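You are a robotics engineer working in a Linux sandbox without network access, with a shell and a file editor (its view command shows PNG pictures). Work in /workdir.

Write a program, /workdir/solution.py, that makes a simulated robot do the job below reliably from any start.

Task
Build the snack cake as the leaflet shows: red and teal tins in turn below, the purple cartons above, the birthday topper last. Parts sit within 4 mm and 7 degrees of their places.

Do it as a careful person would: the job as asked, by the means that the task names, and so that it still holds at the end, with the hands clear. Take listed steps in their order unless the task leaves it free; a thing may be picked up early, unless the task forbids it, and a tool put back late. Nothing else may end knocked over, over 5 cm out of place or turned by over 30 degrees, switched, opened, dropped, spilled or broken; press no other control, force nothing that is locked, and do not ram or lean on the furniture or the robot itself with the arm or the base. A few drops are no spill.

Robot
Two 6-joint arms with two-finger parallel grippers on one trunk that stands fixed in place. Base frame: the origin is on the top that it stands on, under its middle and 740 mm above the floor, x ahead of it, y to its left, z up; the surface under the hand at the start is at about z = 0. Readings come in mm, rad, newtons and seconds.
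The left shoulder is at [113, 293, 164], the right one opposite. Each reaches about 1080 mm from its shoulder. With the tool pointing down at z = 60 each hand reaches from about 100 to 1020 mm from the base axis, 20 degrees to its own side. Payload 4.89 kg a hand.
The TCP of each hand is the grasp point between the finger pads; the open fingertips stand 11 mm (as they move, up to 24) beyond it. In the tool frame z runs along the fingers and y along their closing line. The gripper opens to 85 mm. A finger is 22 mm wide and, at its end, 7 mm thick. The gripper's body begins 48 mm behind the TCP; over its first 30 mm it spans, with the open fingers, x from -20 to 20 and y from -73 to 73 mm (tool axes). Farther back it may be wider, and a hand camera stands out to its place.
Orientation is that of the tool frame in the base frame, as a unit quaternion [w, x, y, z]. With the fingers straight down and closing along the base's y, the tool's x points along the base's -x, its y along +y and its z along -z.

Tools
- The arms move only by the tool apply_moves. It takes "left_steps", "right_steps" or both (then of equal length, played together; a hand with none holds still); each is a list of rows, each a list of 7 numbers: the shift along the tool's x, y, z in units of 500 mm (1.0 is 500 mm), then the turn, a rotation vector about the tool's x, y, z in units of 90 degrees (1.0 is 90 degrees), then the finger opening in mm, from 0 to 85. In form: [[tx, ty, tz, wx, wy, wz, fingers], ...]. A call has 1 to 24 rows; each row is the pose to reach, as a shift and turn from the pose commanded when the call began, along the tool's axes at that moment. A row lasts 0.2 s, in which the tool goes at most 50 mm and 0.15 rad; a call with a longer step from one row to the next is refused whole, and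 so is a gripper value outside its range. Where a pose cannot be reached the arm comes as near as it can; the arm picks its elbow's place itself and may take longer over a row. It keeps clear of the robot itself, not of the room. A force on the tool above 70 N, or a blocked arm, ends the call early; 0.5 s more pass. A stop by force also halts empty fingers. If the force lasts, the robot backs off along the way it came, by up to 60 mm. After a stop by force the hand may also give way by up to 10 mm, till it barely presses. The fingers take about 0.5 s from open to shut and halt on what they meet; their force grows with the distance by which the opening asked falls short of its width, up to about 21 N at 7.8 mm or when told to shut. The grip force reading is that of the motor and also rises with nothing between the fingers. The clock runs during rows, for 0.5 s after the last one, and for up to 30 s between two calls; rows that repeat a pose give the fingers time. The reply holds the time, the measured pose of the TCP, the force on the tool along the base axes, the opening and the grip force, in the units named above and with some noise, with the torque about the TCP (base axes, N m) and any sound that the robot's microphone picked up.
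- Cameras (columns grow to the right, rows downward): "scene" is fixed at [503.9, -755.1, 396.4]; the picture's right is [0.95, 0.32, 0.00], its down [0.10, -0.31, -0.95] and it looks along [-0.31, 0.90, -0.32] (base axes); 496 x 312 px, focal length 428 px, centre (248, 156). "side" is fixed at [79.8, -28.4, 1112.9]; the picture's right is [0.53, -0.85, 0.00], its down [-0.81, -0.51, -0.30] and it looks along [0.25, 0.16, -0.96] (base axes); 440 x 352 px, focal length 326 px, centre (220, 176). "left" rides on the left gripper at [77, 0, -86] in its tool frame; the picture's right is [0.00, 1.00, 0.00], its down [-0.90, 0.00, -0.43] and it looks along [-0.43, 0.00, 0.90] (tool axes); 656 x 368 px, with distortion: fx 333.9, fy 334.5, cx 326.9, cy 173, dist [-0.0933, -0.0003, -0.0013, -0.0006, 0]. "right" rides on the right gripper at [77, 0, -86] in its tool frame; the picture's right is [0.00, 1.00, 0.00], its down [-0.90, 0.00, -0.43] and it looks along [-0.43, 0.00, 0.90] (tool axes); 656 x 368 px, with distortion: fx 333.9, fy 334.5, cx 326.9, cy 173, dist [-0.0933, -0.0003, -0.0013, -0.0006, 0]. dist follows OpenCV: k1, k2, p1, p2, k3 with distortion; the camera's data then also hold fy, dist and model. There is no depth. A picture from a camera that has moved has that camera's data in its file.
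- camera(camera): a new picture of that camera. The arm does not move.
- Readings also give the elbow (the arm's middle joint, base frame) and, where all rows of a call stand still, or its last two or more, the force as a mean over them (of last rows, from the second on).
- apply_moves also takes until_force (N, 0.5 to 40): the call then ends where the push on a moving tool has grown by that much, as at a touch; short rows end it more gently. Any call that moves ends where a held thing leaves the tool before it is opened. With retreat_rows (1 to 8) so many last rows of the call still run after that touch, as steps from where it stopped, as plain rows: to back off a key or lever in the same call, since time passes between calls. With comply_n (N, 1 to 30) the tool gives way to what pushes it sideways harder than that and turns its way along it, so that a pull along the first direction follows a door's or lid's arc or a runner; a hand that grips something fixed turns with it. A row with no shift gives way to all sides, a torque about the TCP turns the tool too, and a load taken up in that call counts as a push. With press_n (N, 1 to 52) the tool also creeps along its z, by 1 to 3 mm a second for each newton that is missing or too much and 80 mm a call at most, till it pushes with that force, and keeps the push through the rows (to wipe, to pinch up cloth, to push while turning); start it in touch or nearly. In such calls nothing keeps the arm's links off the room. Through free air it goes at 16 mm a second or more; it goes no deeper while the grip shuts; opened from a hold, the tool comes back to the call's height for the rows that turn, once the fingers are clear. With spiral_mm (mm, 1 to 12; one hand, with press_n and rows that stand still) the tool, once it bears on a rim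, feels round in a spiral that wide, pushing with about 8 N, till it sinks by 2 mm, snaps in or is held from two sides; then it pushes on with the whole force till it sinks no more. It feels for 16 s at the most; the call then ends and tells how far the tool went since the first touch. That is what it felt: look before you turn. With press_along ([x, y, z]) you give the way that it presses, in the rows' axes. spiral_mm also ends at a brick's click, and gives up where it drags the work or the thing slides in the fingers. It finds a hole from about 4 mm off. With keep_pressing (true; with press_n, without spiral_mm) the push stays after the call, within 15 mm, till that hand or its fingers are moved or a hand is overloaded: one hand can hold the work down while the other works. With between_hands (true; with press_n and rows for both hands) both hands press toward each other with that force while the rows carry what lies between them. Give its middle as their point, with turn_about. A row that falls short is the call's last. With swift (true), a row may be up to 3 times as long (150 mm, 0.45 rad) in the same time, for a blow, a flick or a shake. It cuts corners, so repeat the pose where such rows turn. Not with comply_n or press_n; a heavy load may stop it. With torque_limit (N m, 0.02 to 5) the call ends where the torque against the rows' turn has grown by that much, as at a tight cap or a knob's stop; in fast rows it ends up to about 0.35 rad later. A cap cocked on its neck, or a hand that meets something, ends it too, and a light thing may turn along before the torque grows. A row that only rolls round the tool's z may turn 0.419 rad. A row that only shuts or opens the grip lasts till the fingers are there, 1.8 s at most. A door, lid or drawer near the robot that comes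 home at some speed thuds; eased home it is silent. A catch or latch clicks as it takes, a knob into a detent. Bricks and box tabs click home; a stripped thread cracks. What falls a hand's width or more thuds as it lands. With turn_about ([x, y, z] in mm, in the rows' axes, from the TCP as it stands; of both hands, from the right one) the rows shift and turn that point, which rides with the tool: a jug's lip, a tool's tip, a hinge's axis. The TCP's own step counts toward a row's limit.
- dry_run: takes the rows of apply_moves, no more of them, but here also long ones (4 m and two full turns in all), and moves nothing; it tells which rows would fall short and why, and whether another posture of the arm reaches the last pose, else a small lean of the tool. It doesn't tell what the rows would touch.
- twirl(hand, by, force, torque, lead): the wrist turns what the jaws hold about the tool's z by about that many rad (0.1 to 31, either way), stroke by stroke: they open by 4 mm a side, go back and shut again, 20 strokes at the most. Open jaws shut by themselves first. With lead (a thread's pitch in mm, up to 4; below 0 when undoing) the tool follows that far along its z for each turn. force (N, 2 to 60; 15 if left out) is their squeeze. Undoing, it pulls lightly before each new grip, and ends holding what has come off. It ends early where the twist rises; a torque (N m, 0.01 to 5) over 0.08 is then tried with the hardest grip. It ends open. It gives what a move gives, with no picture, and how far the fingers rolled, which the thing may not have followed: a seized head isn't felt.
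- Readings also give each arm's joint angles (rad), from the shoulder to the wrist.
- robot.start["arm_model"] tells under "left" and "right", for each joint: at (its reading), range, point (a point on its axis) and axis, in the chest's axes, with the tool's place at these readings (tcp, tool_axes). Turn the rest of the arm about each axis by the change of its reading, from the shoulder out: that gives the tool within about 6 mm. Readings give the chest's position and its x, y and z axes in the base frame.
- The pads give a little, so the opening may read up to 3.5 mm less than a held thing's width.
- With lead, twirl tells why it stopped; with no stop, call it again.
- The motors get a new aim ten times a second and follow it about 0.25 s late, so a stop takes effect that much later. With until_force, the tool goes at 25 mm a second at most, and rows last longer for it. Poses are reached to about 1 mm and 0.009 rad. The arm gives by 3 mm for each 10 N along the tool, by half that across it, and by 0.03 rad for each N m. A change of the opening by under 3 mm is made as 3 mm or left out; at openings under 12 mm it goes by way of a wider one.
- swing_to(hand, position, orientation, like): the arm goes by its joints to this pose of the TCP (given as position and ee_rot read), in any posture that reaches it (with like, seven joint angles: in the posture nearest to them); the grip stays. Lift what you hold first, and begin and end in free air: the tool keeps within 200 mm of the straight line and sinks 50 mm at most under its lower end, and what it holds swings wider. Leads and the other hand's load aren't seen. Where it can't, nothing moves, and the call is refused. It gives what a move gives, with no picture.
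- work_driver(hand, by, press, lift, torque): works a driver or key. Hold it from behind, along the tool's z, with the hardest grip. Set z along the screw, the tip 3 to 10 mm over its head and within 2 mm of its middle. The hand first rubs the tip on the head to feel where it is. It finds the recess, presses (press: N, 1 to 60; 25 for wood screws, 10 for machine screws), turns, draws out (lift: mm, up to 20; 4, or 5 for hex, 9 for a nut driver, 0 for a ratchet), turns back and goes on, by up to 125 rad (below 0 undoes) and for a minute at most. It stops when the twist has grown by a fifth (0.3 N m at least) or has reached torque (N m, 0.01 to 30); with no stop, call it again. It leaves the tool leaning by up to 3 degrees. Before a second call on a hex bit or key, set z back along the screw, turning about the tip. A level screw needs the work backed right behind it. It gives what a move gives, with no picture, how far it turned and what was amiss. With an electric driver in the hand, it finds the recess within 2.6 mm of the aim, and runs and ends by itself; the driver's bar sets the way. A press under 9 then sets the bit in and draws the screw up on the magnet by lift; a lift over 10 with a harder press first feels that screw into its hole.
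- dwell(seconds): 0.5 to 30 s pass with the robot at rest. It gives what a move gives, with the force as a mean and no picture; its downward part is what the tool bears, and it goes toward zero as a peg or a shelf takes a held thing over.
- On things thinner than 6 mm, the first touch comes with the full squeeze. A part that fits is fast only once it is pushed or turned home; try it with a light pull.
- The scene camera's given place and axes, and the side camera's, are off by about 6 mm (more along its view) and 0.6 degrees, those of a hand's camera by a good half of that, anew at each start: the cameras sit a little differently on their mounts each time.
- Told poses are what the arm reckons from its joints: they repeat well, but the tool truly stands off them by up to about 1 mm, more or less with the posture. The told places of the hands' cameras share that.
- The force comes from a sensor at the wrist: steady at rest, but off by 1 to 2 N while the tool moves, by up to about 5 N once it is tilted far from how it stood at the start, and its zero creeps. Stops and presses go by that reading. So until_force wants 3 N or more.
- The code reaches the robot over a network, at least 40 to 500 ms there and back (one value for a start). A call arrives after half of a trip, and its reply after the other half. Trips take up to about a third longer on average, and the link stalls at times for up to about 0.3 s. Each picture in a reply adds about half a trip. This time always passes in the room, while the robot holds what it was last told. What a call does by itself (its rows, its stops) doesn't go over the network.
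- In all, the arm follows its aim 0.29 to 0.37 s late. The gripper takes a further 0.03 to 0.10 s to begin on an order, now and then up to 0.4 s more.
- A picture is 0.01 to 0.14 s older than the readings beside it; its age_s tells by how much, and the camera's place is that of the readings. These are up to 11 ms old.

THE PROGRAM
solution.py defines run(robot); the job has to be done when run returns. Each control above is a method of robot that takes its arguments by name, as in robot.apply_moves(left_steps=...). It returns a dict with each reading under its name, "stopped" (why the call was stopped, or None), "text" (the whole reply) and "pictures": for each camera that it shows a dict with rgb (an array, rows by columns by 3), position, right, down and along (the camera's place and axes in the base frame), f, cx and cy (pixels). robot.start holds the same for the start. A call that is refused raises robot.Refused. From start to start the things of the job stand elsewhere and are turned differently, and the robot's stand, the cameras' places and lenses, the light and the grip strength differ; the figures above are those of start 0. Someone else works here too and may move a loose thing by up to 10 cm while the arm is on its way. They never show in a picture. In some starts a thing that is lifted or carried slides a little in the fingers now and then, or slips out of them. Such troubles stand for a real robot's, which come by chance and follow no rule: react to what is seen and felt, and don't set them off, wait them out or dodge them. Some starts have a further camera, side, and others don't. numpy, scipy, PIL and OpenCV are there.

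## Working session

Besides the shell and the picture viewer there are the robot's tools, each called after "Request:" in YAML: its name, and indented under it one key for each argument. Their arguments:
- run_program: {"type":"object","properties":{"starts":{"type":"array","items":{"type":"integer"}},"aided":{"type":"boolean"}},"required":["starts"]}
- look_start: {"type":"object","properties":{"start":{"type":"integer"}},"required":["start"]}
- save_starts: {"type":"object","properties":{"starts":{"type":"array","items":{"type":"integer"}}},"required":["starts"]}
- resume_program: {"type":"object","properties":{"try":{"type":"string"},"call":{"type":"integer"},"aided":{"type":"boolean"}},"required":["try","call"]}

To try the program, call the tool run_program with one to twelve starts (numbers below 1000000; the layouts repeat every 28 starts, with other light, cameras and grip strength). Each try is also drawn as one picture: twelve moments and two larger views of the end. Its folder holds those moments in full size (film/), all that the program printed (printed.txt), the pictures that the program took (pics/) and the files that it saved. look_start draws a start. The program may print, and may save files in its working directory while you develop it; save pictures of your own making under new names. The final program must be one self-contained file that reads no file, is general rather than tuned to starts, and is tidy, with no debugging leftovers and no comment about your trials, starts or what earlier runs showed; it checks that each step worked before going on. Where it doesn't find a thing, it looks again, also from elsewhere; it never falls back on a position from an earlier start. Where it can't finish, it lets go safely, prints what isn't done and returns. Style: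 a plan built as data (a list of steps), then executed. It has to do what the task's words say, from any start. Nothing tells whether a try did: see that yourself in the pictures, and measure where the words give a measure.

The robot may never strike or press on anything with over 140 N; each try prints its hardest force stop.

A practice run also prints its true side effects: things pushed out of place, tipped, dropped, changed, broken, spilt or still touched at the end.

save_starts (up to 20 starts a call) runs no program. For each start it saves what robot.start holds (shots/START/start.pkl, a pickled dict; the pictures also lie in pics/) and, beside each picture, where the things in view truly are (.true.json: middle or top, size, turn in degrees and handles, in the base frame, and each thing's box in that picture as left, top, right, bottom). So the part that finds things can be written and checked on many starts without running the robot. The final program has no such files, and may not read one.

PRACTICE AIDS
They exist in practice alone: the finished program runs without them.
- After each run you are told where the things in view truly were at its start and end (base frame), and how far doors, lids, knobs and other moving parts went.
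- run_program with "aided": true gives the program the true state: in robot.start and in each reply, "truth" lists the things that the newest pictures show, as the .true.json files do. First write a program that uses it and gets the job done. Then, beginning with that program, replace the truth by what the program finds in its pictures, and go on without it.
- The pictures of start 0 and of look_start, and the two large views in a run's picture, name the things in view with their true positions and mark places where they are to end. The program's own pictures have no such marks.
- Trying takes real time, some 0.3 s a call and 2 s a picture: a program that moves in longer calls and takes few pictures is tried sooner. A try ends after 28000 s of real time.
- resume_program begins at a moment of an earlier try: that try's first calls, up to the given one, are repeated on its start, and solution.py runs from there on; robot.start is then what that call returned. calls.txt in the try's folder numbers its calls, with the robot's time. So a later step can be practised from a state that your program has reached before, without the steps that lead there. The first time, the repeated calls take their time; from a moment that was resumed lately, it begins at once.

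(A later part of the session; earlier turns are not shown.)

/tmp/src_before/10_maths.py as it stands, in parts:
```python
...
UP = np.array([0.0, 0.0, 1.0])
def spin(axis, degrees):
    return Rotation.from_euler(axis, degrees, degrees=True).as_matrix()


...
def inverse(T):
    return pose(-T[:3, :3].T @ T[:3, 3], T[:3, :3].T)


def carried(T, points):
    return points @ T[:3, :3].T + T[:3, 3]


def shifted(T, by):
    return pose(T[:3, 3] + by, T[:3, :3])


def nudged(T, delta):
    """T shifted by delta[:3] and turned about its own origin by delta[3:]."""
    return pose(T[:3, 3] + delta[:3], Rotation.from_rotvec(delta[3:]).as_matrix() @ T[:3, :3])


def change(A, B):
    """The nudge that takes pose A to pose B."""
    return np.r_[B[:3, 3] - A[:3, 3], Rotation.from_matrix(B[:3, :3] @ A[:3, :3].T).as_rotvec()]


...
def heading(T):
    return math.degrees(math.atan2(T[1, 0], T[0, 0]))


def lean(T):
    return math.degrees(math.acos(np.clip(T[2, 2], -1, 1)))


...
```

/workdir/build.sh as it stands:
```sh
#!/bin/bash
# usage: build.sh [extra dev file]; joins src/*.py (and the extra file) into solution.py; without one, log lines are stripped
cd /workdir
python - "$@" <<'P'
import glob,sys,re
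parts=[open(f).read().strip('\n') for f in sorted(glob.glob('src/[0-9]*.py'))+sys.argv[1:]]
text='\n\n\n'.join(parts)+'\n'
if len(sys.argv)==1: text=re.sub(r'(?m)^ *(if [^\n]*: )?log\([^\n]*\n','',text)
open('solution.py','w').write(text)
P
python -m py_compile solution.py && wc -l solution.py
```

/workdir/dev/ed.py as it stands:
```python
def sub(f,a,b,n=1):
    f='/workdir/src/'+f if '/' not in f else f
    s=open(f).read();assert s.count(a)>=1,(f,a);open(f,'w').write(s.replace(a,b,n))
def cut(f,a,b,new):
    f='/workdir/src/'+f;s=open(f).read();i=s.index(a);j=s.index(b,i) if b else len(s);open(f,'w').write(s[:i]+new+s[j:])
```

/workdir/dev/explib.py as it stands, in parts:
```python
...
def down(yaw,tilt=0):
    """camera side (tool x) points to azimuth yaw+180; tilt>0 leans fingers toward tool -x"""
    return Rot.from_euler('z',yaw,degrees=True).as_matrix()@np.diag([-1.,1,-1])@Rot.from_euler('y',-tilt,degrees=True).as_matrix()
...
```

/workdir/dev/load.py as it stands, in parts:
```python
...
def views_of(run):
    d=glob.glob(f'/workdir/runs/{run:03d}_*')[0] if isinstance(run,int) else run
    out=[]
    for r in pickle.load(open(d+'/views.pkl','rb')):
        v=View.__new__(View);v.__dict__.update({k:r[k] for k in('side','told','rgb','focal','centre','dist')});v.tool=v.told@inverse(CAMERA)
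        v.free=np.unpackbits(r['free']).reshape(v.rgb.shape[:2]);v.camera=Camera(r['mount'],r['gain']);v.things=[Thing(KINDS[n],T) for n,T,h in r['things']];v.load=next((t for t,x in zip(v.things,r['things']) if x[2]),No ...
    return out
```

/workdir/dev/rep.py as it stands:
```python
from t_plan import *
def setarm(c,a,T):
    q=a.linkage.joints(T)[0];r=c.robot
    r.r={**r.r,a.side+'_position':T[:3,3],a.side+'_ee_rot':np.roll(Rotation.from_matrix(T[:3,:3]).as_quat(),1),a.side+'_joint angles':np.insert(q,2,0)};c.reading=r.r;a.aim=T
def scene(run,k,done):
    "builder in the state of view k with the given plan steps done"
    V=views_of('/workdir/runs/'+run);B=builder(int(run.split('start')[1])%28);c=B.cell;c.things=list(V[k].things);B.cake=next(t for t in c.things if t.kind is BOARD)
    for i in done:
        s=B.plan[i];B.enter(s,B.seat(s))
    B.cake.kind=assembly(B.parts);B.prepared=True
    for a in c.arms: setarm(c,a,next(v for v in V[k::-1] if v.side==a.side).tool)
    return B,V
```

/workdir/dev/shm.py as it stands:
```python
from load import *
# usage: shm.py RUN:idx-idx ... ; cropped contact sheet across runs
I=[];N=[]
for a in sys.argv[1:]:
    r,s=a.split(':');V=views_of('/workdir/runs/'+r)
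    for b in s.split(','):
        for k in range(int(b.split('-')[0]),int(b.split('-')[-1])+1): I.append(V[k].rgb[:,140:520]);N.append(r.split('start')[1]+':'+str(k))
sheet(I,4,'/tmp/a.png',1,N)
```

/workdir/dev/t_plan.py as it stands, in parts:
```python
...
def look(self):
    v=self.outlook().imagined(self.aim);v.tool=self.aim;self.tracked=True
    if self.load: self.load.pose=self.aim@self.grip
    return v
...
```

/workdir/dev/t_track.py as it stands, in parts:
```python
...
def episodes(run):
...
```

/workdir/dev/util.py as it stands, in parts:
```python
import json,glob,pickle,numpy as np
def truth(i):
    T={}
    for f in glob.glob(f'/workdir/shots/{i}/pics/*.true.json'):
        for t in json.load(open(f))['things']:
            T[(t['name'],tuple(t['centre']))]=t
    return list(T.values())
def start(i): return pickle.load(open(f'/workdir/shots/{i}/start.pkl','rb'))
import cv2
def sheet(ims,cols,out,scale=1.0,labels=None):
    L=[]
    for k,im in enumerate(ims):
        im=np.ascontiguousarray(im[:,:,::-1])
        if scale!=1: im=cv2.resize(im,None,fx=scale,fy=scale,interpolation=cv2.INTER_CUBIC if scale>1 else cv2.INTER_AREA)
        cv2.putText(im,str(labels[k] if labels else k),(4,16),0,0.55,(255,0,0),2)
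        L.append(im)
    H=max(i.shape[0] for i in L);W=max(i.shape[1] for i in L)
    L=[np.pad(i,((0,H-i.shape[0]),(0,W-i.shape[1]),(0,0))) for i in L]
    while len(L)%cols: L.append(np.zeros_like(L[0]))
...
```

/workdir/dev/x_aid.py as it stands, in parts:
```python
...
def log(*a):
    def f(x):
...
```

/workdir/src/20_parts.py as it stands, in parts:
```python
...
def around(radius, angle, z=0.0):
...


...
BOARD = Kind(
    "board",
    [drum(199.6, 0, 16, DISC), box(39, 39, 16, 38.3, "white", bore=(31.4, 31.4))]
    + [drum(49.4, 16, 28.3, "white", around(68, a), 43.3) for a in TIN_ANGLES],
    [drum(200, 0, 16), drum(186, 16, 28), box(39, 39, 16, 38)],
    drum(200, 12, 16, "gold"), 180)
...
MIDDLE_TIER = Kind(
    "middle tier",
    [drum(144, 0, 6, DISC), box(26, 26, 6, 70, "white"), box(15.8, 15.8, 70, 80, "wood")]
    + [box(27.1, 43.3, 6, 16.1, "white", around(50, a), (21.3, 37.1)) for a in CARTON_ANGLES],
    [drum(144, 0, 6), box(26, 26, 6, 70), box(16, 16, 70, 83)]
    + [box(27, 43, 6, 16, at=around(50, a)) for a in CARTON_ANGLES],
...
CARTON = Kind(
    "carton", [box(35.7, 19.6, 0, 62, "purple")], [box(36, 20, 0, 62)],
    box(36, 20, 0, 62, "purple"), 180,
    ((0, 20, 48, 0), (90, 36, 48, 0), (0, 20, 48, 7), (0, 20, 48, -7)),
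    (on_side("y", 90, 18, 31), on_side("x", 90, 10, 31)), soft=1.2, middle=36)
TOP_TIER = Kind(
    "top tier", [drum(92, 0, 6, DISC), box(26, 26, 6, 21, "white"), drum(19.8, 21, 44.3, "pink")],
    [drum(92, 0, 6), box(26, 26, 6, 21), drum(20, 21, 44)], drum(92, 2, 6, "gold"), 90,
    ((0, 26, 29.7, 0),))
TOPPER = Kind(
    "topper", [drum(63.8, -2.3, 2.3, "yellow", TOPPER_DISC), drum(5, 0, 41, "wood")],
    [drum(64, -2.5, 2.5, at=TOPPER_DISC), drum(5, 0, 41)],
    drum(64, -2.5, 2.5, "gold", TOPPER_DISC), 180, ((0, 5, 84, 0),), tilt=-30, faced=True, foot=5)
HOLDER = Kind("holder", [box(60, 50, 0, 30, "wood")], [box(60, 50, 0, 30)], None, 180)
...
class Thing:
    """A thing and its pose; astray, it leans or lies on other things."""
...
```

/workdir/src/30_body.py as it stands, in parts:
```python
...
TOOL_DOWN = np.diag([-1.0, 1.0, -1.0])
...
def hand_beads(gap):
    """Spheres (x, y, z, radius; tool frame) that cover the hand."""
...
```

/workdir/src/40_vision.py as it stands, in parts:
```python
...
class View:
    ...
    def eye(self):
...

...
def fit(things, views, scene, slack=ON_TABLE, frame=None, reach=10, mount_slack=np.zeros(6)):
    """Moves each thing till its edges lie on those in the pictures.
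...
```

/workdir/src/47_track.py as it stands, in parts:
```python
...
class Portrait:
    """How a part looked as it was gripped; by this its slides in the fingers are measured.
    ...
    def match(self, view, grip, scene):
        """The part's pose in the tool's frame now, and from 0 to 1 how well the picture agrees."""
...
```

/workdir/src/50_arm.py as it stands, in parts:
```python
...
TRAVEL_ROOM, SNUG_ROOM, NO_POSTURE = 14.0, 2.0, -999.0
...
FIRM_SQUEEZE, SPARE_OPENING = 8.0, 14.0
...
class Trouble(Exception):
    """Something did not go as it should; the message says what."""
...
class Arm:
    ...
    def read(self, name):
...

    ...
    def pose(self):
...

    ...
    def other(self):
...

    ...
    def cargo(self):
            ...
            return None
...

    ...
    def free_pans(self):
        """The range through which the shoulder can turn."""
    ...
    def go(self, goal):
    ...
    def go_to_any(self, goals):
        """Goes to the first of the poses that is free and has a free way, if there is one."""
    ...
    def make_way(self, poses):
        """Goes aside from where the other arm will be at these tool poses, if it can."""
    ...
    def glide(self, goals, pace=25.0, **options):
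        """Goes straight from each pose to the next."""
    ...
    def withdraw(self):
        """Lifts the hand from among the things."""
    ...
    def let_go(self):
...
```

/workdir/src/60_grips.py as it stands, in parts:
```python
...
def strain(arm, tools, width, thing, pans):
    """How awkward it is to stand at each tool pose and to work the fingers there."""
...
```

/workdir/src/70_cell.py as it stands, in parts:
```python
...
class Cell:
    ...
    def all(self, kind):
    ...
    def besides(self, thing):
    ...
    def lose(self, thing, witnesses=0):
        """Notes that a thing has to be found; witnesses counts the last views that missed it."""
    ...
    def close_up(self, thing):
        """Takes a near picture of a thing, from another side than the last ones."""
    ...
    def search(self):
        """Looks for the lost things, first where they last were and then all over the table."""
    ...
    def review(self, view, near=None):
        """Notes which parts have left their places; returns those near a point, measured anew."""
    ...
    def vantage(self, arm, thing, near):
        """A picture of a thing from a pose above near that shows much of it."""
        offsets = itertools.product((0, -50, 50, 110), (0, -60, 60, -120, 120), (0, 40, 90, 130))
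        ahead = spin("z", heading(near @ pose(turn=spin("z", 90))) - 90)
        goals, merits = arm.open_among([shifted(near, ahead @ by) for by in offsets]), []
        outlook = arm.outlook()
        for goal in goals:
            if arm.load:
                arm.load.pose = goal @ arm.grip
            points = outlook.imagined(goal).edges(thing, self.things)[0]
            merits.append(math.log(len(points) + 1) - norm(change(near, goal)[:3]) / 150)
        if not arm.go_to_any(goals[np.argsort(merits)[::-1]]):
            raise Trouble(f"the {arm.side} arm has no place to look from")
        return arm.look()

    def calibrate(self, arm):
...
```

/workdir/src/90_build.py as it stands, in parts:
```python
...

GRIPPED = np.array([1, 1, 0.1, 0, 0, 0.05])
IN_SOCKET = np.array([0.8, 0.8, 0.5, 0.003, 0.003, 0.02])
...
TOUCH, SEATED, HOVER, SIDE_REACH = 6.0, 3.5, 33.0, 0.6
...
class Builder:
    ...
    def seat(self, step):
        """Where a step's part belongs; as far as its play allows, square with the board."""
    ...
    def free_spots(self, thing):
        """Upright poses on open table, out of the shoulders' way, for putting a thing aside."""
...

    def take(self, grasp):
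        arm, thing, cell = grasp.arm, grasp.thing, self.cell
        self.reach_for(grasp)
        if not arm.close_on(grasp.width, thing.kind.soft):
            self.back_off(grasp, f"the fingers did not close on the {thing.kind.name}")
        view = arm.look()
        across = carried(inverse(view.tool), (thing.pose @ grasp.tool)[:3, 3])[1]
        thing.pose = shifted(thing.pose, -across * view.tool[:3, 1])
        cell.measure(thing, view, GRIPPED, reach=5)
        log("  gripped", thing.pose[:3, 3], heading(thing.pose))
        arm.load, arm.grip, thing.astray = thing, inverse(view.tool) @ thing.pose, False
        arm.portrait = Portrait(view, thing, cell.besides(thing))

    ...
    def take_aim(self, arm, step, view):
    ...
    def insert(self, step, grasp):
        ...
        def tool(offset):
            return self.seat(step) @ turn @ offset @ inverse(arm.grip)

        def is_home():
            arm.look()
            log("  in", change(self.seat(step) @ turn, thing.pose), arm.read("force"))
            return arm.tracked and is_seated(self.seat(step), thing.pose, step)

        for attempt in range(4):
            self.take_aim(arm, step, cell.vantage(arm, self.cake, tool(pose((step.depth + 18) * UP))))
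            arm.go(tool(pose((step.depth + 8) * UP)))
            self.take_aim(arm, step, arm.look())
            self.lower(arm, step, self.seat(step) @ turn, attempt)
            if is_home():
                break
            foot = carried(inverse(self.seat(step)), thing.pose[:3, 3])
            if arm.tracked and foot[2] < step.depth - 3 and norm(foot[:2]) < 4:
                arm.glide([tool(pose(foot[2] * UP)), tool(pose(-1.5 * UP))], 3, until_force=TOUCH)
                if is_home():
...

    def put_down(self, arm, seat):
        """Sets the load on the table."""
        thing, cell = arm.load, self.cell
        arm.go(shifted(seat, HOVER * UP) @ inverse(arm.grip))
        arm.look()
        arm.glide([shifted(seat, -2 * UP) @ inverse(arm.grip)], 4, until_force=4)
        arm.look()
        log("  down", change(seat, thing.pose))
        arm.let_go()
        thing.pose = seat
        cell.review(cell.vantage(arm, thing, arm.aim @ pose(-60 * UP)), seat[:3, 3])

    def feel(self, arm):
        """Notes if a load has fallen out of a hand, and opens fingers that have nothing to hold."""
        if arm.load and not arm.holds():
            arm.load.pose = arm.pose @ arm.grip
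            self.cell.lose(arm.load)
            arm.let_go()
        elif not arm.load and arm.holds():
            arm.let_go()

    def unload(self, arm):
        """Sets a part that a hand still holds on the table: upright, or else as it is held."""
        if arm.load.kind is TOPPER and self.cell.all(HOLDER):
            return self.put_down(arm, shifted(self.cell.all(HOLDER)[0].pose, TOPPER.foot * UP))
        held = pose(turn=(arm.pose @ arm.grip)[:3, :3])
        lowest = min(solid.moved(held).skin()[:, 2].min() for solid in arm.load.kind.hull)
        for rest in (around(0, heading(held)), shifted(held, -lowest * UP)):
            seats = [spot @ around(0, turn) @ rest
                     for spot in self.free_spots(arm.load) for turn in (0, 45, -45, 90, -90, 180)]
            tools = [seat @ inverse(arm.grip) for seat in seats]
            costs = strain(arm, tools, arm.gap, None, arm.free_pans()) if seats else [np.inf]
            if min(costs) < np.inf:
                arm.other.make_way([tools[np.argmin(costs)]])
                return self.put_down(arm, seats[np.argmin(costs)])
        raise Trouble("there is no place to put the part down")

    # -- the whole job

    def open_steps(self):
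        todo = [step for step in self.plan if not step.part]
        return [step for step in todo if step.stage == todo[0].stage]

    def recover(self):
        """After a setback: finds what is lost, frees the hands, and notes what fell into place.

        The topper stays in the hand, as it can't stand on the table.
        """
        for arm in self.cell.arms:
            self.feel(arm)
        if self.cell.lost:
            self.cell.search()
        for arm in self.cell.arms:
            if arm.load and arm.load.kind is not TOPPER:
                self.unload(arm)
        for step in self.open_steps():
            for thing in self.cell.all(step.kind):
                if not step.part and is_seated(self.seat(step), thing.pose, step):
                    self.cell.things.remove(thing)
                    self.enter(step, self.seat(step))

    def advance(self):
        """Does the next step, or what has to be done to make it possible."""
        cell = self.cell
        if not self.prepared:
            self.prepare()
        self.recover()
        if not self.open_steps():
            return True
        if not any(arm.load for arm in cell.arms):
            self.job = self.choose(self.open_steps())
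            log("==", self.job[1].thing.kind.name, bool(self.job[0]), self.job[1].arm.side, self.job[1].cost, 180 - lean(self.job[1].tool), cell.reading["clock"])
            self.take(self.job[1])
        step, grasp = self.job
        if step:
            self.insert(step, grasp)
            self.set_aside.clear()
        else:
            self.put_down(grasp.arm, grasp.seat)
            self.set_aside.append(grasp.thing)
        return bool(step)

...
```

View /tmp/a.png

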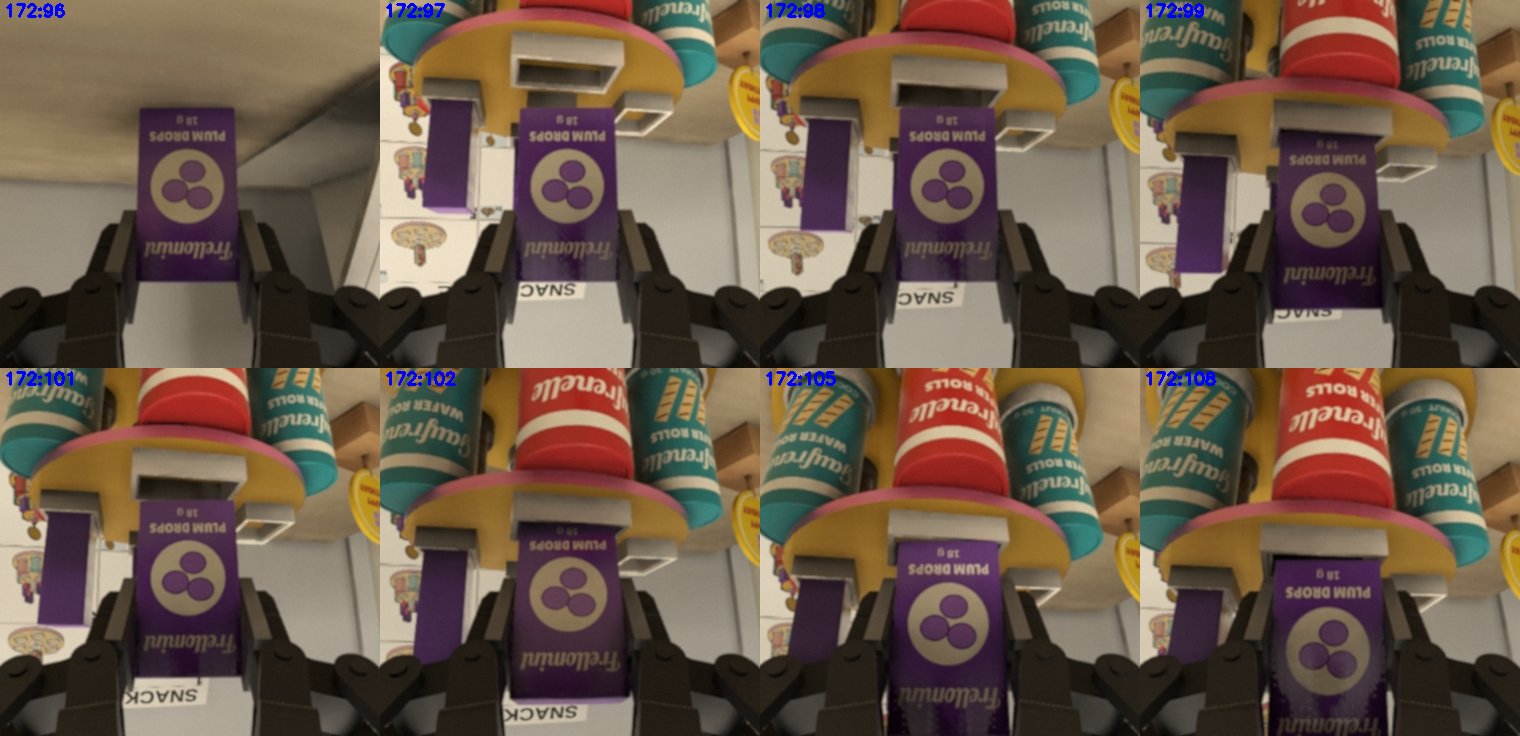

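```bash
cd /workdir/dev; cat load.py; cat > r.py <<'E'
from load import *
V=views_of('/workdir/runs/052_start172')
for k in (94,95,96,97,98,100,101):
    v=V[k];print(k,'eye',v.eye.round(0),'tool',v.tool[:3,3].round(0),v.tool[:3,2].round(2))
    for t in v.things:
        if t.kind is BOARD or (t.kind is CARTON and (t.pose[0,3]>500 or t.pose[2,3]>50)): print('   ',t.kind.name,t.pose[:3,3].round(1),round(heading(t.pose),1),round(lean(t.pose),1))
v=V[97];t=next(t for t in v.things if t.kind is CARTON and t.pose[2,3]>50)
for k in (97,98):
  v=V[k];t=next(t for t in v.things if t.kind is CARTON and t.pose[2,3]>50)
  for sl in ([0.3,4,2,0,0,0],[0.3,4,2,0.05,0,0]):
    tr=Thing(CARTON,t.pose);r=fit([tr],[v],[],np.array(sl),frame=t.pose,reach=5);print(k,r,change(pose(),inverse(t.pose)@tr.pose).round(2))
E
python r.py; sed -n 248,262p ../runs/052_start172/log.txt | cut -c1-100; grep mount ../runs/052_start172/log.txt
```

```text
import glob,pickle,time,sys,os
for _f in sorted(glob.glob('/workdir/src/[0-9]*.py')): exec(compile(open(_f).read(),_f,'exec'))
sys.path.insert(0,'/workdir/dev')
from util import truth,start,sheet
np.set_printoptions(precision=2,suppress=True,linewidth=170)
NAMES={'round cake board':BOARD,'square pillar':PILLAR,'red wafer roll tin':RED_TIN,'teal wafer roll tin':TEAL_TIN,'middle tier':MIDDLE_TIER,'plum drop carton':CARTON,'top tier':TOP_TIER,'birthday topper':TOPPER,'topper holder':HOLDER,'leaflet':LEAFLET}
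def things_of(tr):
    out=[]
    for t in tr:
        k=NAMES.get(t['name'])
        if k is None: continue
        T=pose((*t['centre'][:2],5 if k is TOPPER else 0),spin('z',t.get('yaw',0)))
        if k is LEAFLET: T=T@pose(turn=spin('z',90))@pose((-96.5,0,0))
        out.append(Thing(k,T))
    return out
def overlay(v,things,scene,z=3,crop=True):
    im=cv2.resize(v.rgb,None,fx=z,fy=z,interpolation=cv2.INTER_CUBIC);im[cv2.resize(v.free,None,fx=z,fy=z)==0]//=2;Q=[]
    for t in things:
        p,a,ti=v.edges(t,scene)
        if not len(p): continue
        o,f=peaks(v.profiles(p,a,ti,2),2);q=((v.pixels(p)+.5)*z).astype(int);Q.append(q)
        for x,g in zip(q,f&(abs(o)<1)): cv2.circle(im,x,1,(0,255,0) if g else (255,0,255),-1)
    if crop and Q:
        q=np.vstack(Q);a=np.maximum(q.min(0)-20,0);b=q.max(0)+20;im=im[a[1]:b[1],a[0]:b[0]]
    return im
KINDS={k.name:k for k in list(NAMES.values())+[STAND]};KINDS["unseen"]=STAND;KINDS["cake"]=BOARD
def views_of(run):
    d=glob.glob(f'/workdir/runs/{run:03d}_*')[0] if isinstance(run,int) else run
    out=[]
    for r in pickle.load(open(d+'/views.pkl','rb')):
        v=View.__new__(View);v.__dict__.update({k:r[k] for k in('side','told','rgb','focal','centre','dist')});v.tool=v.told@inverse(CAMERA)
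        v.free=np.unpackbits(r['free']).reshape(v.rgb.shape[:2]);v.camera=Camera(r['mount'],r['gain']);v.things=[Thing(KINDS[n],T) for n,T,h in r['things']];v.load=next((t for t,x in zip(v.things,r['things']) if x[2]),None);out.append(v)
    return out
94 eye [ 340. -263.  182.] tool [ 453. -236.  190.] [ 0.78  0.19 -0.6 ]
    board [369.8  93.   -0. ] -175.4 0.0
    carton [ 580.2 -268.4    0.2] 103.1 0.0
95 eye [ 459. -297.   50.] tool [ 573. -270.   58.] [ 0.78  0.19 -0.6 ]
    board [369.8  93.   -0. ] -175.4 0.0
    carton [ 582.5 -268.8   -0.1] 103.1 0.0
96 eye [ 459. -296.   50.] tool [ 572. -269.   58.] [ 0.78  0.19 -0.6 ]
    board [369.8  93.   -0. ] -175.4 0.0
    carton [ 580.5 -269.3    1.3] 94.7 0.0
97 eye [199.  56. 189.] tool [311.  87. 197.] [ 0.77  0.21 -0.6 ]
    board [369.8  93.   -0. ] -175.4 0.0
    carton [320.3  88.3 140.6] 95.2 0.0
98 eye [200.  55. 179.] tool [312.  86. 187.] [ 0.77  0.22 -0.6 ]
    board [369.9  93.3  -0.3] -174.5 0.0
    carton [321.4  88.  130.5] 95.8 0.0
100 eye [202.  55. 190.] tool [314.  87. 189.] [ 0.72  0.21 -0.66]
    board [370.4  93.4  -0. ] -174.4 0.0
    carton [321.6  88.5 140.8] 96.0 0.4
101 eye [200.  57. 180.] tool [313.  87. 179.] [ 0.72  0.2  -0.66]
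    board [370.   93.2  -0.2] -175.3 0.0
    carton [321.   88.9 130.4] 95.0 0.4
97 (0.6, 95) [-0.01 -1.06  0.03 -0.    0.   -0.  ]
97 (0.6041666666666666, 96) [ 0.03 -0.73 -0.34  0.03  0.   -0.  ]
98 (0.5, 96) [ 0.11 -1.62 -0.59  0.    0.    0.  ]
98 (0.5408163265306123, 98) [ 0.13 -0.64 -0.95  0.04  0.   -0.  ]
== carton True right 20.86 53.00 592.00 #94
  see carton 0.95/86 [2.3 -0.4 -0.3 0.0 0.0 0.0] #95
  see carton 0.81/184 [-2.1 -0.5 1.3 0.0 0.0 -8.4]
  touch 1 35.60 0.4
  touch 1.20 35.20 1.0
  touch 1.20 35.60 0.4
  touch 1.20 35.20 1.5
  gap 35.20 1.5 #96
  see carton 0.78/82 [1.3 1.0 0.0 0.0 0.0 -1.4]
  gripped [ 581.67 -268.04    1.29] 93.37
  load 0.93 [0.0 0.0 0.0 0.0 0.0 0.0] 1.1 #97
  cake 0.67/720 [0.1 0.3 -0.2 0.0 0.0 0.9]
  base 0.81/528 [-0.0 -0.0 -0.0 -0.0 -0.0 -0.1]
  load 0.92 [0.0 0.0 0.0 0.0 0.0 0.0] 2.1 #98
  cake 0.56/710 [0.5 0.1 0.3 0.0 0.0 0.1]
mount left 8 [-2.2 -2.2 -0.9 -28.6 -91.7 -194.8] #20 #21 #22 #23
mount right 7 [0.0 1.1 -0.9 401.1 -74.5 160.4]
```

```bash
cd /workdir/dev; python shm.py 052_start116:22-27,29,36; cat t_track.py 2>/dev/null | head -40; ls
```

```text
from load import *
import re
def episodes(run):
    V=views_of(run);L=open(run+'/log.txt').read().split('\n');refs=[]
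    for a,b in zip(L,L[1:]):
        if b.startswith('  gripped'): refs.append(int(re.findall(r'#(\d+)',a)[-1]))
    placed=[]
    for r in refs:
        ks=[];j=r+1
        while j<len(V) and V[j].load is not None: ks.append(j);j+=1
        yield V,r,ks
def scene_of(v):
    # rebuild the cake from its parts
    out=[t for t in v.things if t is not v.load]
    return out
if __name__=='__main__':
  for run in sys.argv[1:]:
    for V,ref,ks in episodes('/workdir/runs/'+run):
        if not ks: continue
        v=V[ref];k=V[ks[0]].load.kind
        t=min((t for t in v.things if t.kind is k),key=lambda t:norm(t.pose[:3,3]-v.tool[:3,3]));fit([t],[v],v.things,GRIPPED,reach=5)
        P=Portrait(v,t,v.things);g=inverse(v.tool)@t.pose;o=[]
        for j in ks[:5]:
            sc=scene_of(V[j])
            if k is CARTON:
                b=next(t for t in sc if t.kind is BOARD);sc.append(Thing(MIDDLE_TIER,shifted(b.pose,107*UP)))
            G,s=P.match(V[j],g,sc);d=change(g,G);g=G;o.append('%.2f(%.2f)[%.1f %.1f %.1f %.1f]'%(s,P.debug[0][0],*d[:3],np.degrees(d[4])))
        print(ref,k.name[:5],*o)
a.png
a.py
a.txt
b.png
b.txt
ed.py
explib.py
geo0.pkl
geo0.py
kin0.py
lay.py
lay0.png
lay1.png
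lid.py
lint.py
load.py
near.py
o.png
ortho.py
pl.sh
plot.py
r.py
r_head.py
rep.py
scene0.png
sdata.py
shm.py
shw.py
side0.png
sq_sum.py
sum.py
t2.py
t_cam.py
t_dry.py
t_edge.py
t_find.py
t_fit.py
t_leaf.py
t_miss.py
t_plain.py
t_plan.py
t_seat.py
t_self.py
t_top.py
t_top2.py
t_track.py
util.py
why.py
x_aid.py
x_crush.py
x_dry.py
x_dry2.py
x_house.py
x_mast.py
x_probe.py
x_sq.py
x_sq2.py
x_sq3.py
x_sq4.py
x_survey.py
```

View /tmp/a.png

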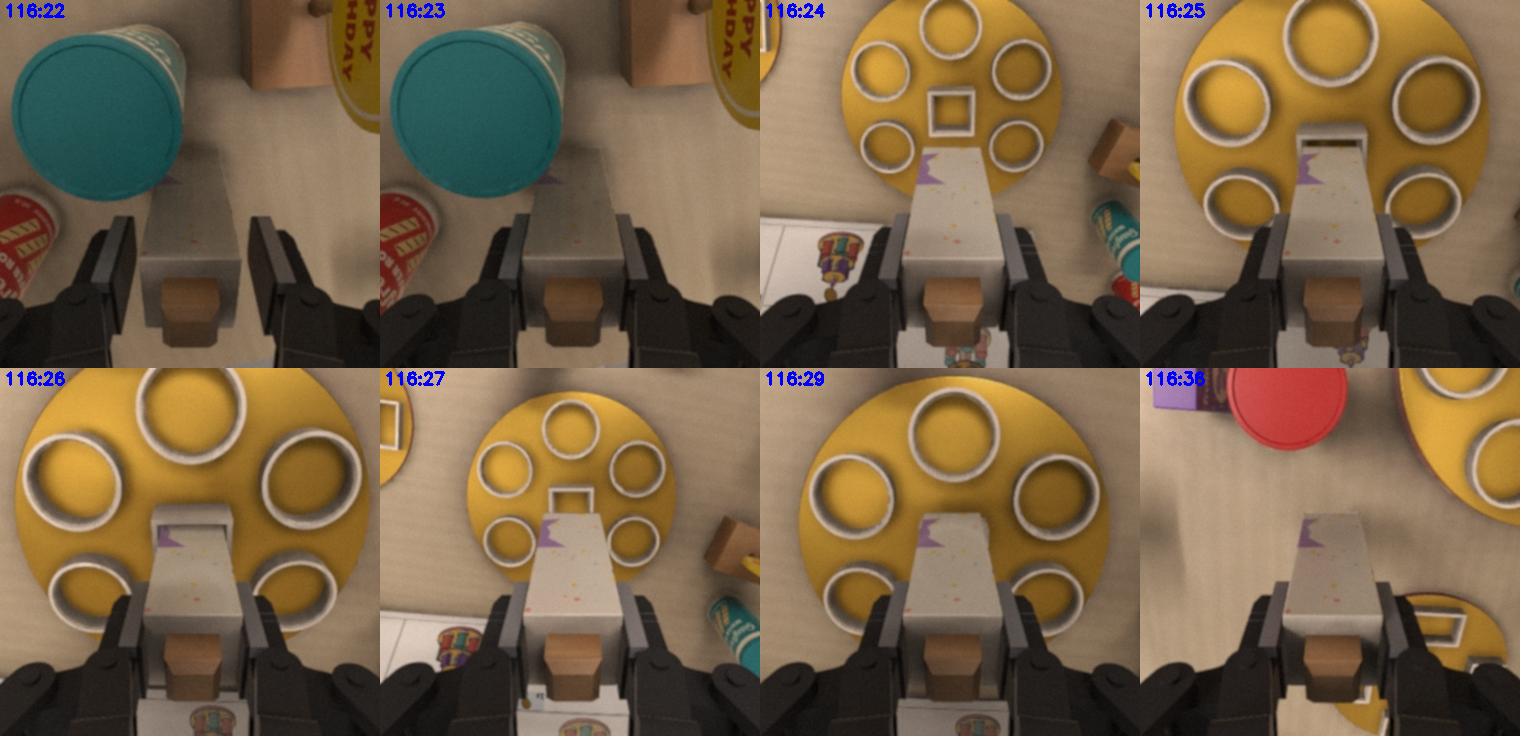

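```bash
cd /workdir/dev; cat > t_renew.py <<'E'
from load import *
import load,re
load.log=lambda *a:None
from t_track import episodes
def sc_of(v,k):
    sc=[t for t in v.things if t is not v.load];b=next(t for t in sc if t.kind is BOARD)
    if k is CARTON: sc.append(Thing(MIDDLE_TIER,shifted(b.pose,106*UP)))
    if k is TOPPER: sc.append(Thing(TOP_TIER,shifted(b.pose,175*UP)))
    return sc
for run in sys.argv[1:]:
    S=[]
    for V,ref,ks in episodes(run):
        if len(ks)<3: continue
        L=open(run+'/log.txt').read()
        v=V[ref];ld=V[ks[0]].load;k=ld.kind
        m=re.search(r'#%d\n(?:  see[^\n]*\n)  gripped \[(.*?)\] (\S+)'%ref,L)
        t0=min((t for t in v.things if t.kind is k),key=lambda t:norm(t.pose[:3,3]-v.tool[:3,3]))
        if t0.fallen or not m: continue
        t=Thing(k,pose([float(x) for x in m[1].split()],spin('z',float(m[2]))));sc=[x for x in v.things if x is not t0]
        P=Portrait(v,t,sc);g=inverse(v.tool)@t.pose
        g1,s1=P.match(V[ks[0]],g,sc_of(V[ks[0]],k));out=[];big=False;ss=[]
        for Q in (P,Portrait(V[ks[0]],Thing(k,V[ks[0]].tool@g1),sc_of(V[ks[0]],k))):
            g=g1;o='';
            for j in ks[1:3]:
                G,s=Q.match(V[j],g,sc_of(V[j],k));d=change(g,G);g=G;o+=' %.2f[%.1f %.1f %.1f]'%(s,d[0],d[2],np.degrees(d[4]));big|=norm(d[:3])>1.8;ss.append(s)
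            out.append(o)
        S.append(ss)
        if big: print(run[-12:],ref,k.name[:6],'%.2f'%s1,' |'.join(out),flush=True)
    print(run[-12:],'mean',np.mean(S,0).round(2),'min',np.min(S,0).round(2),flush=True)
E
(python t_renew.py ../runs/052_start1[1-3]* ../runs/052_start16* ../runs/051_start11* > /tmp/r1.txt 2>&1 &  python t_renew.py ../runs/052_start17* ../runs/051_start12* > /tmp/r2.txt 2>&1; wait); cat /tmp/r1.txt /tmp/r2.txt
```

```text
Traceback (most recent call last):
  File "/workdir/dev/t_renew.py", line 12, in <module>
    for V,ref,ks in episodes(run):
                    ~~~~~~~~^^^^^
  File "/workdir/dev/t_track.py", line 6, in episodes
    if b.startswith('  gripped'): refs.append(int(re.findall(r'#(\d+)',a)[-1]))
                                                  ~~~~~~~~~~~~~~~~~~~~~~~^^^^
IndexError: list index out of range
Traceback (most recent call last):
  File "/workdir/dev/t_renew.py", line 12, in <module>
    for V,ref,ks in episodes(run):
                    ~~~~~~~~^^^^^
  File "/workdir/dev/t_track.py", line 6, in episodes
    if b.startswith('  gripped'): refs.append(int(re.findall(r'#(\d+)',a)[-1]))
                                                  ~~~~~~~~~~~~~~~~~~~~~~~^^^^
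IndexError: list index out of range
```

```bash
cd /workdir/dev; python - <<'E'
s=open('t_track.py').read()
s=s.replace("""    for a,b in zip(L,L[1:]):
        if b.startswith('  gripped'): refs.append(int(re.findall(r'#(\\d+)',a)[-1]))
""","""    for b in L:
        if b.startswith('  gripped'): refs.append(last)
        if '#' in b: last=int(re.findall(r'#(\\d+)',b)[-1])
""")
open('t_track.py','w').write(s)
E
(python t_renew.py ../runs/052_start1[1-3]* ../runs/052_start16* ../runs/051_start11* > /tmp/r1.txt 2>&1 &  python t_renew.py ../runs/052_start17* ../runs/051_start12* > /tmp/r2.txt 2>&1; wait); cat /tmp/r1.txt /tmp/r2.txt
```

```text
052_start116 23 pillar 0.65  0.61[0.0 0.0 0.0] 0.60[-10.6 4.6 -6.3] | 0.91[0.0 0.0 0.0] 0.77[-0.8 4.1 -1.0]
052_start116 111 carton 0.96  0.96[0.0 0.0 0.0] 0.97[-3.6 -4.4 -3.3] | 0.99[0.0 0.0 0.0] 0.96[-2.8 -4.7 -0.6]
052_start116 119 carton 0.76  0.73[0.0 0.0 0.0] 0.77[1.4 -1.8 -0.3] | 0.96[0.0 0.0 0.0] 0.91[0.1 -0.7 -0.7]
052_start116 mean [0.9  0.9  0.96 0.93] min [0.61 0.6  0.88 0.77]
052_start119 39 teal t 0.94  0.94[0.0 0.0 0.0] 0.95[1.4 -1.3 0.6] | 0.91[0.0 0.0 0.0] 0.91[0.8 -0.7 0.5]
052_start119 67 middle 0.95  0.94[-0.1 5.2 -0.2] 0.94[0.0 0.0 0.0] | 0.94[-0.2 5.2 -0.2] 0.94[0.0 0.0 0.0]
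052_start119 mean [0.91 0.92 0.95 0.93] min [0.66 0.78 0.86 0.82]
052_start126 mean [0.9  0.92 0.94 0.93] min [0.65 0.75 0.79 0.74]
052_start130 mean [0.93 0.94 0.96 0.94] min [0.76 0.83 0.89 0.84]
052_start168 63 teal t 0.84  0.88[0.0 0.0 0.0] 0.86[-1.3 -2.5 -0.4] | 0.86[0.0 0.0 0.0] 0.83[-0.6 -2.3 0.1]
052_start168 mean [0.93 0.94 0.96 0.95] min [0.69 0.77 0.86 0.83]
052_start169 mean [0.92 0.93 0.96 0.95] min [0.72 0.79 0.92 0.84]
051_start116 39 teal t 0.98  0.97[0.0 0.0 0.0] 0.96[-1.9 -0.9 -1.9] | 0.98[0.0 0.0 0.0] 0.98[-2.1 -0.8 -2.0]
051_start116 mean [0.91 0.92 0.96 0.95] min [0.6  0.73 0.91 0.81]
051_start117 28 teal t 0.91  0.92[0.0 0.0 0.0] 0.94[1.3 -1.3 0.3] | 0.93[0.0 0.0 0.0] 0.90[0.0 0.0 0.0]
051_start117 84 carton 0.98  0.96[0.0 0.0 0.0] 0.98[-1.9 0.2 -2.4] | 0.98[0.0 0.0 0.0] 0.97[-1.9 0.2 -2.4]
051_start117 mean [0.9  0.91 0.95 0.92] min [0.72 0.81 0.9  0.82]
051_start118 mean [0.92 0.91 0.93 0.91] min [0.76 0.66 0.77 0.73]
051_start119 25 red ti 0.95  0.93[0.0 0.0 0.0] 0.91[1.2 -1.5 0.1] | 0.95[0.0 0.0 0.0] 0.93[1.1 -1.6 -0.1]
051_start119 53 red ti 0.85  0.84[0.0 0.0 0.0] 0.78[-0.3 -2.0 -0.6] | 0.87[0.0 0.0 0.0] 0.72[-0.1 -0.1 0.2]
051_start119 68 middle 0.96  0.96[0.0 0.0 0.0] 0.93[-0.6 -2.1 -0.2] | 0.95[0.0 0.0 0.0] 0.93[-0.7 -2.1 -0.2]
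051_start119 mean [0.9  0.91 0.94 0.91] min [0.59 0.73 0.87 0.72]
052_start170 39 teal t 0.94  0.91[0.0 0.0 0.0] 0.93[1.1 -1.5 -0.3] | 0.90[0.0 0.0 0.0] 0.91[1.0 -1.3 -0.3]
052_start170 53 red ti 0.84  0.78[0.0 0.0 0.0] 0.74[1.2 -0.7 0.2] | 0.86[0.0 0.0 0.0] 0.83[1.5 -1.3 0.1]
052_start170 mean [0.9  0.9  0.93 0.92] min [0.72 0.74 0.81 0.79]
052_start171 mean [0.93 0.94 0.95 0.94] min [0.67 0.76 0.81 0.78]
052_start172 68 teal t 0.98  0.97[0.0 0.0 0.0] 0.98[-1.5 -1.1 -0.9] | 0.96[0.0 0.0 0.0] 0.97[-1.6 -0.8 -0.9]
052_start172 96 carton 0.93  0.92[0.0 0.0 0.0] 0.95[-8.8 -3.6 -5.0] | 0.99[0.0 0.0 0.0] 0.92[-7.7 -3.9 -1.2]
052_start172 mean [0.93 0.94 0.97 0.95] min [0.73 0.82 0.92 0.88]
052_start173 mean [0.9  0.91 0.94 0.92] min [0.72 0.81 0.91 0.8 ]
052_start174 69 teal t 0.97  0.96[0.0 0.0 0.0] 0.97[-1.4 -1.2 -0.4] | 0.97[0.0 0.0 0.0] 0.96[-1.5 -1.2 -0.4]
052_start174 mean [0.92 0.92 0.93 0.93] min [0.72 0.74 0.88 0.83]
052_start175 28 red ti 0.95  0.94[0.0 0.0 0.0] 0.93[1.5 -1.2 0.3] | 0.97[0.0 0.0 0.0] 0.94[1.4 -1.4 0.2]
052_start175 42 teal t 0.95  0.95[0.0 0.0 0.0] 0.95[1.3 -1.9 0.4] | 0.94[0.0 0.0 0.0] 0.92[0.9 -0.8 0.6]
052_start175 56 red ti 0.85  0.83[0.0 0.0 0.0] 0.80[1.1 -2.0 0.0] | 0.83[0.0 0.0 0.0] 0.77[-0.4 -2.1 -0.9]
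052_start175 mean [0.91 0.92 0.95 0.93] min [0.7  0.8  0.83 0.77]
051_start120 32 teal t 0.97  0.97[0.0 0.0 0.0] 0.97[-0.8 -1.6 -0.3] | 0.98[0.0 0.0 0.0] 0.97[-0.9 -1.5 -0.3]
051_start120 mean [0.92 0.93 0.96 0.94] min [0.75 0.8  0.92 0.84]
051_start123 57 teal t 0.97  0.93[0.0 0.0 0.0] 0.92[-2.3 0.0 -0.3] | 0.93[0.0 0.0 0.0] 0.91[-2.2 0.0 -0.3]
051_start123 64 red ti 0.97  0.86[0.0 0.0 0.0] 0.67[-2.2 0.1 -0.2] | 0.81[0.0 0.0 0.0] 0.64[-2.2 -0.0 -0.2]
051_start123 mean [0.91 0.89 0.92 0.9 ] min [0.66 0.67 0.7  0.64]
051_start125 39 teal t 0.98  0.96[0.0 0.0 0.0] 0.96[1.7 -0.5 1.2] | 0.91[0.0 0.0 0.0] 0.94[1.6 -0.4 1.3]
051_start125 mean [0.9  0.91 0.94 0.91] min [0.7  0.72 0.86 0.75]
051_start126 25 red ti 0.96  0.97[0.0 0.0 0.0] 0.96[0.4 -1.8 -0.3] | 0.97[0.0 0.0 0.0] 0.95[-0.0 -0.7 -0.1]
051_start126 46 red ti 0.96  0.95[0.0 0.0 0.0] 0.95[-1.5 -1.5 -0.9] | 0.95[0.0 0.0 0.0] 0.97[-1.8 -1.1 -0.9]
051_start126 60 teal t 0.88  0.86[0.0 0.0 0.0] 0.85[-1.0 -1.3 -0.8] | 0.94[0.0 0.0 0.0] 0.91[-1.2 -1.4 -1.0]
051_start126 mean [0.92 0.93 0.94 0.93] min [0.72 0.78 0.8  0.71]
051_start129 mean [0.92 0.91 0.96 0.94] min [0.7  0.6  0.9  0.77]
```

```bash
cd /workdir/dev && python - <<'E'
from ed import sub,cut
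sub('90_build.py','''        across = carried(inverse(view.tool), (thing.pose @ grasp.tool)[:3, 3])[1]
        thing.pose = shifted(thing.pose, -across * view.tool[:3, 1])
''','''        meant, closing = thing.pose @ grasp.tool, view.tool[:3, 1]
        centring = closing * (closing @ (view.tool - meant)[:3, 3])
        thing.pose = nudged(meant, np.r_[centring, np.cross(meant[:3, 1], closing)]) @ inverse(grasp.tool)
''')
sub('90_build.py','''    def take(self, grasp):
''','''    def take(self, grasp):
        """Grips a part; the pads centre it and turn it square with them."""
''')
sub('90_build.py','GRIPPED = np.array([1, 1, 0.1, 0, 0, 0.05])','GRIPPED = np.array([1, 1, 0.1, 0, 0, 0.006])')
sub('90_build.py','''            self.take_aim(arm, step, cell.vantage(arm, self.cake, tool(pose((step.depth + 18) * UP))))
''','''            view = cell.vantage(arm, self.cake, tool(pose((step.depth + 18) * UP)))
            self.take_aim(arm, step, view)
            if not attempt:
                arm.portrait = Portrait(view, thing, cell.besides(thing))
''')
cut('90_build.py','    def put_down(self, arm, seat):','    def feel(self, arm):','''    def put_down(self, arm, seat):
        """Sets the load on the table."""
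        thing = arm.load
        arm.go(shifted(seat, HOVER * UP) @ inverse(arm.grip))
        arm.look()
        arm.glide([shifted(seat, -2 * UP) @ inverse(arm.grip)], 4, until_force=4)
        log("  down", change(seat, arm.pose @ arm.grip))
        arm.let_go()
        thing.pose = seat

    def put_aside(self, grasp):
        arm, thing, cell = grasp.arm, grasp.thing, self.cell
        self.put_down(arm, grasp.seat)
        self.set_aside.append(thing)
        cell.review(cell.vantage(arm, thing, arm.aim @ pose(-60 * UP)), grasp.seat[:3, 3])

''')
cut('90_build.py','    def unload(self, arm):','    # -- the whole job','''    def unload(self, arm):
        """Sets a part that a hand still holds on the table, where it has to be found anew.

        It is set down upright, or else as it is held, or else with the fingers pointing down.
        """
        thing, held, hand = arm.load, arm.pose @ arm.grip, hand_beads(arm.gap + SPARE_OPENING)
        if thing.kind is TOPPER and self.cell.all(HOLDER):
            return self.put_down(arm, shifted(self.cell.all(HOLDER)[0].pose, TOPPER.foot * UP))
        for turn, fall in ((spin("z", heading(held)), 8), (held[:3, :3], 8),
                           (TOOL_DOWN @ arm.grip[:3, :3], 40)):
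            tool = pose(turn=turn) @ inverse(arm.grip)
            foot = carried(tool, arm.cargo())[:, 2].min()
            fingers = (carried(tool, hand[:, :3])[:, 2] - hand[:, 3]).min() - 2 * SNUG_ROOM
            rest = pose((np.clip(foot - fingers, 0, fall) - foot) * UP, turn)
            seats = [spot @ around(0, angle) @ rest
                     for spot in self.free_spots(thing) for angle in range(0, 360, 45)]
            tools = [seat @ inverse(arm.grip) for seat in seats]
            costs = strain(arm, tools, arm.gap, None, arm.free_pans()) if seats else [np.inf]
            if min(costs) < np.inf:
                arm.other.make_way([tools[np.argmin(costs)]])
                self.put_down(arm, seats[np.argmin(costs)])
                arm.withdraw()
                return self.cell.lose(thing)
        raise Trouble("there is no place to put the part down")

''')
sub('90_build.py','''                self.unload(arm)
        for step in self.open_steps():''','''                self.unload(arm)
                self.cell.search()
        for step in self.open_steps():''')
sub('90_build.py','''            self.put_down(grasp.arm, grasp.seat)
            self.set_aside.append(grasp.thing)
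        return bool(step)''','''            self.put_aside(grasp)
        return bool(step)''')
sub('70_cell.py','''        if not arm.go_to_any(goals[np.argsort(merits)[::-1]]):
            raise Trouble(f"the {arm.side} arm has no place to look from")
        return arm.look()
''','''        if arm.go_to_any(goals[np.argsort(merits)[::-1]]):
            return arm.look()
        if arm.load:
            raise Trouble(f"the {arm.side} arm has no place to look from")
        return self.close_up(thing)
''')
E
cd ..; ./build.sh && python dev/lint.py; grep -h -A1 "^  gap" runs/05[012]*/log.txt | grep "  see" | sed 's/[][]//g' | awk '{n=$2; y=$NF; if(y<0)y=-y; c[n]++; s[n]+=y; if(y>m[n])m[n]=y; if(y>1.5)b[n]++} END{for(k in c)print k,c[k],s[k]/c[k],m[k],b[k]}'; cat dev/t_plan.py | head -50
```

```text
2157 solution.py
unused def run
undefined set()
1913 106
pillar 38 0.35 1.1 
red 109 0  
middle 38 0.0394737 0.2 
carton 147 0.346259 5.0 1
topper 34 0.117647 0.4 
top 34 0.197059 1.1 
teal 110 0  
from load import *
import load
exec(open('why.py').read())
class Fake:
    class Refused(Exception): pass
    def __init__(s,i):
        s.start=start(i);s.r=dict(s.start);s.n=0;s.rows=0
    def dry_run(s,**kw): return {'text':'every row'}
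    def apply_moves(s,**kw):
        for a in s.cell.arms:
            rows=kw.get(a.side+'_steps')
            if rows is None: continue
            r=np.array(rows[-1]);T=a.pose@nudged(pose(),np.r_[r[:3]*500,r[3:6]*np.pi/2]);q=a.linkage.joints(T)[0];s.n+=1;s.rows+=len(rows)
            P=[pose()]+[nudged(pose(),np.r_[np.array(x[:3])*500,np.array(x[3:6])*np.pi/2]) for x in rows]
            for A,B in zip(P,P[1:]): d=change(A,B);assert norm(d[:3])<=50 and norm(d[3:])<=.15,d
            s.r={**s.r,a.side+'_position':T[:3,3],a.side+'_ee_rot':np.roll(Rotation.from_matrix(T[:3,:3]).as_quat(),1),a.side+'_joint angles':np.insert(q,2,0),a.side+'_finger_gap':r[6],'stopped':None}
        return s.r
OUT=[]
def log(*a):
    if a[0]=='==': OUT.append(f"{a[1][:3]}{'' if a[2] else '>'}{a[3][0].upper()}{a[5]:.0f}/{a[4]:.0f}")
    elif a[0]=='noway': OUT.append(f'(-{a[2][0]}{a[3]:.0f}{str(a[4])[-5:]})')
    elif a[0] in('TROUBLE','no look'): OUT.append(f'[{a[1]}]')
load.print=lambda *a:None;load.log=log;load.fit=lambda *a,**k:(1.0,100);load.MAX_SETBACKS=4
def look(self):
    v=self.outlook().imagined(self.aim);v.tool=self.aim;self.tracked=True
    if self.load: self.load.pose=self.aim@self.grip
    return v
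Arm.look=look;Cell.review=lambda s,*a:list(s.things);Arm.close_on=lambda s,w,soft:s.fingers(w) or 1;Arm.holds=lambda s:bool(s.load);Arm.gauge=lambda s:None;load.Portrait=lambda *a:None
def layout(i):
    T=things_of(truth(i));one=lambda k:next(t for t in T if t.kind is k);b=one(BOARD)
    if i==9: T.append(Thing(CARTON,pose((148,241,0),spin('z',89))))
    if not any(t.kind is HOLDER for t in T): T.append(Thing(HOLDER,shifted(one(TOPPER).pose,-5*UP)))
    if not any(t.kind is LEAFLET for t in T):
        pts=np.vstack([x.skin() for t in T for x in t.solids('hull')])
        for dx,dy in itertools.product((505,535),(0,-30,30,-60,60,-100,100,-150,150,-300)):
            L=Thing(LEAFLET,pose((dx,b.pose[1,3]+dy,0)))
            if min(x.distance(pts).min() for x in L.solids('hull'))>15: break
        T.append(L)
    return T
def builder(i):
    r=Fake(i);B=Builder(r,make_plan());c=r.cell=B.cell;T=layout(i);c.things+=T;c.lost=[];B.cake=next(t for t in T if t.kind is BOARD);c.survey=c.refine=lambda:None;return B
if __name__=='__main__':
  for i in map(int,sys.argv[1:]):
    B=builder(i);t0=time.time();OUT.clear()
    try: B.build()
    except Trouble as e: OUT.append('RAISED '+str(e))
    sys.stdout.write("");__import__("builtins").print(i,'OK' if not B.open_steps() else 'FAIL',*OUT,f'{time.time()-t0:.0f}s',B.cell.robot.rows,flush=True)
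```

```bash
cd /workdir/dev && cat > r.py <<'E'
from rep import *
import builtins
B,V=scene('052_start172',108,[0,1,2,3,4,5,6,7])
c=B.cell;a=c.arms[1];v=V[108];a.load=v.load;a.grip=inverse(v.tool)@v.load.pose;a.span=35;c.robot.r['right_finger_gap']=35;a.opening=35
a.glide([shifted(a.aim,22*UP)],8)
load.log=lambda *x:builtins.print(*x)
B.unload(a);t=c.lost[0];builtins.print(t.pose.round(2),lean(t.pose))
E
python r.py & python t_plan.py 4 18; wait
```

```text
  down [ 0.  0. -2.  0. -0. -0.]
[[   0.66   -0.75    0.    270.  ]
 [   0.75    0.66    0.   -110.  ]
 [   0.      0.      1.      2.64]
 [   0.      0.      0.      1.  ]] 0.0
4 OK pilL0/3 redL0/2 teaL0/2 teaL0/3 redL0/3 redL0/3 teaL0/4 midL0/3 carR0/3 carL0/3 carR15/8 (-l0other) (-l0other) (-l0other) (-l15other) (-l15other) (-l15e way) (-l15other) (-l15e way) (-l15e way) (-l23other) carR60/23 topR0/6 topL30/8 72s 1823
18 OK tea>L0/3 pilL15/7 teaL0/3 redL0/3 redL0/3 teaL0/3 teaL0/4 redL15/10 midL0/3 carL0/3 carL0/4 carL0/4 carL0/4 topL0/5 topL38/8 29s 1854
```

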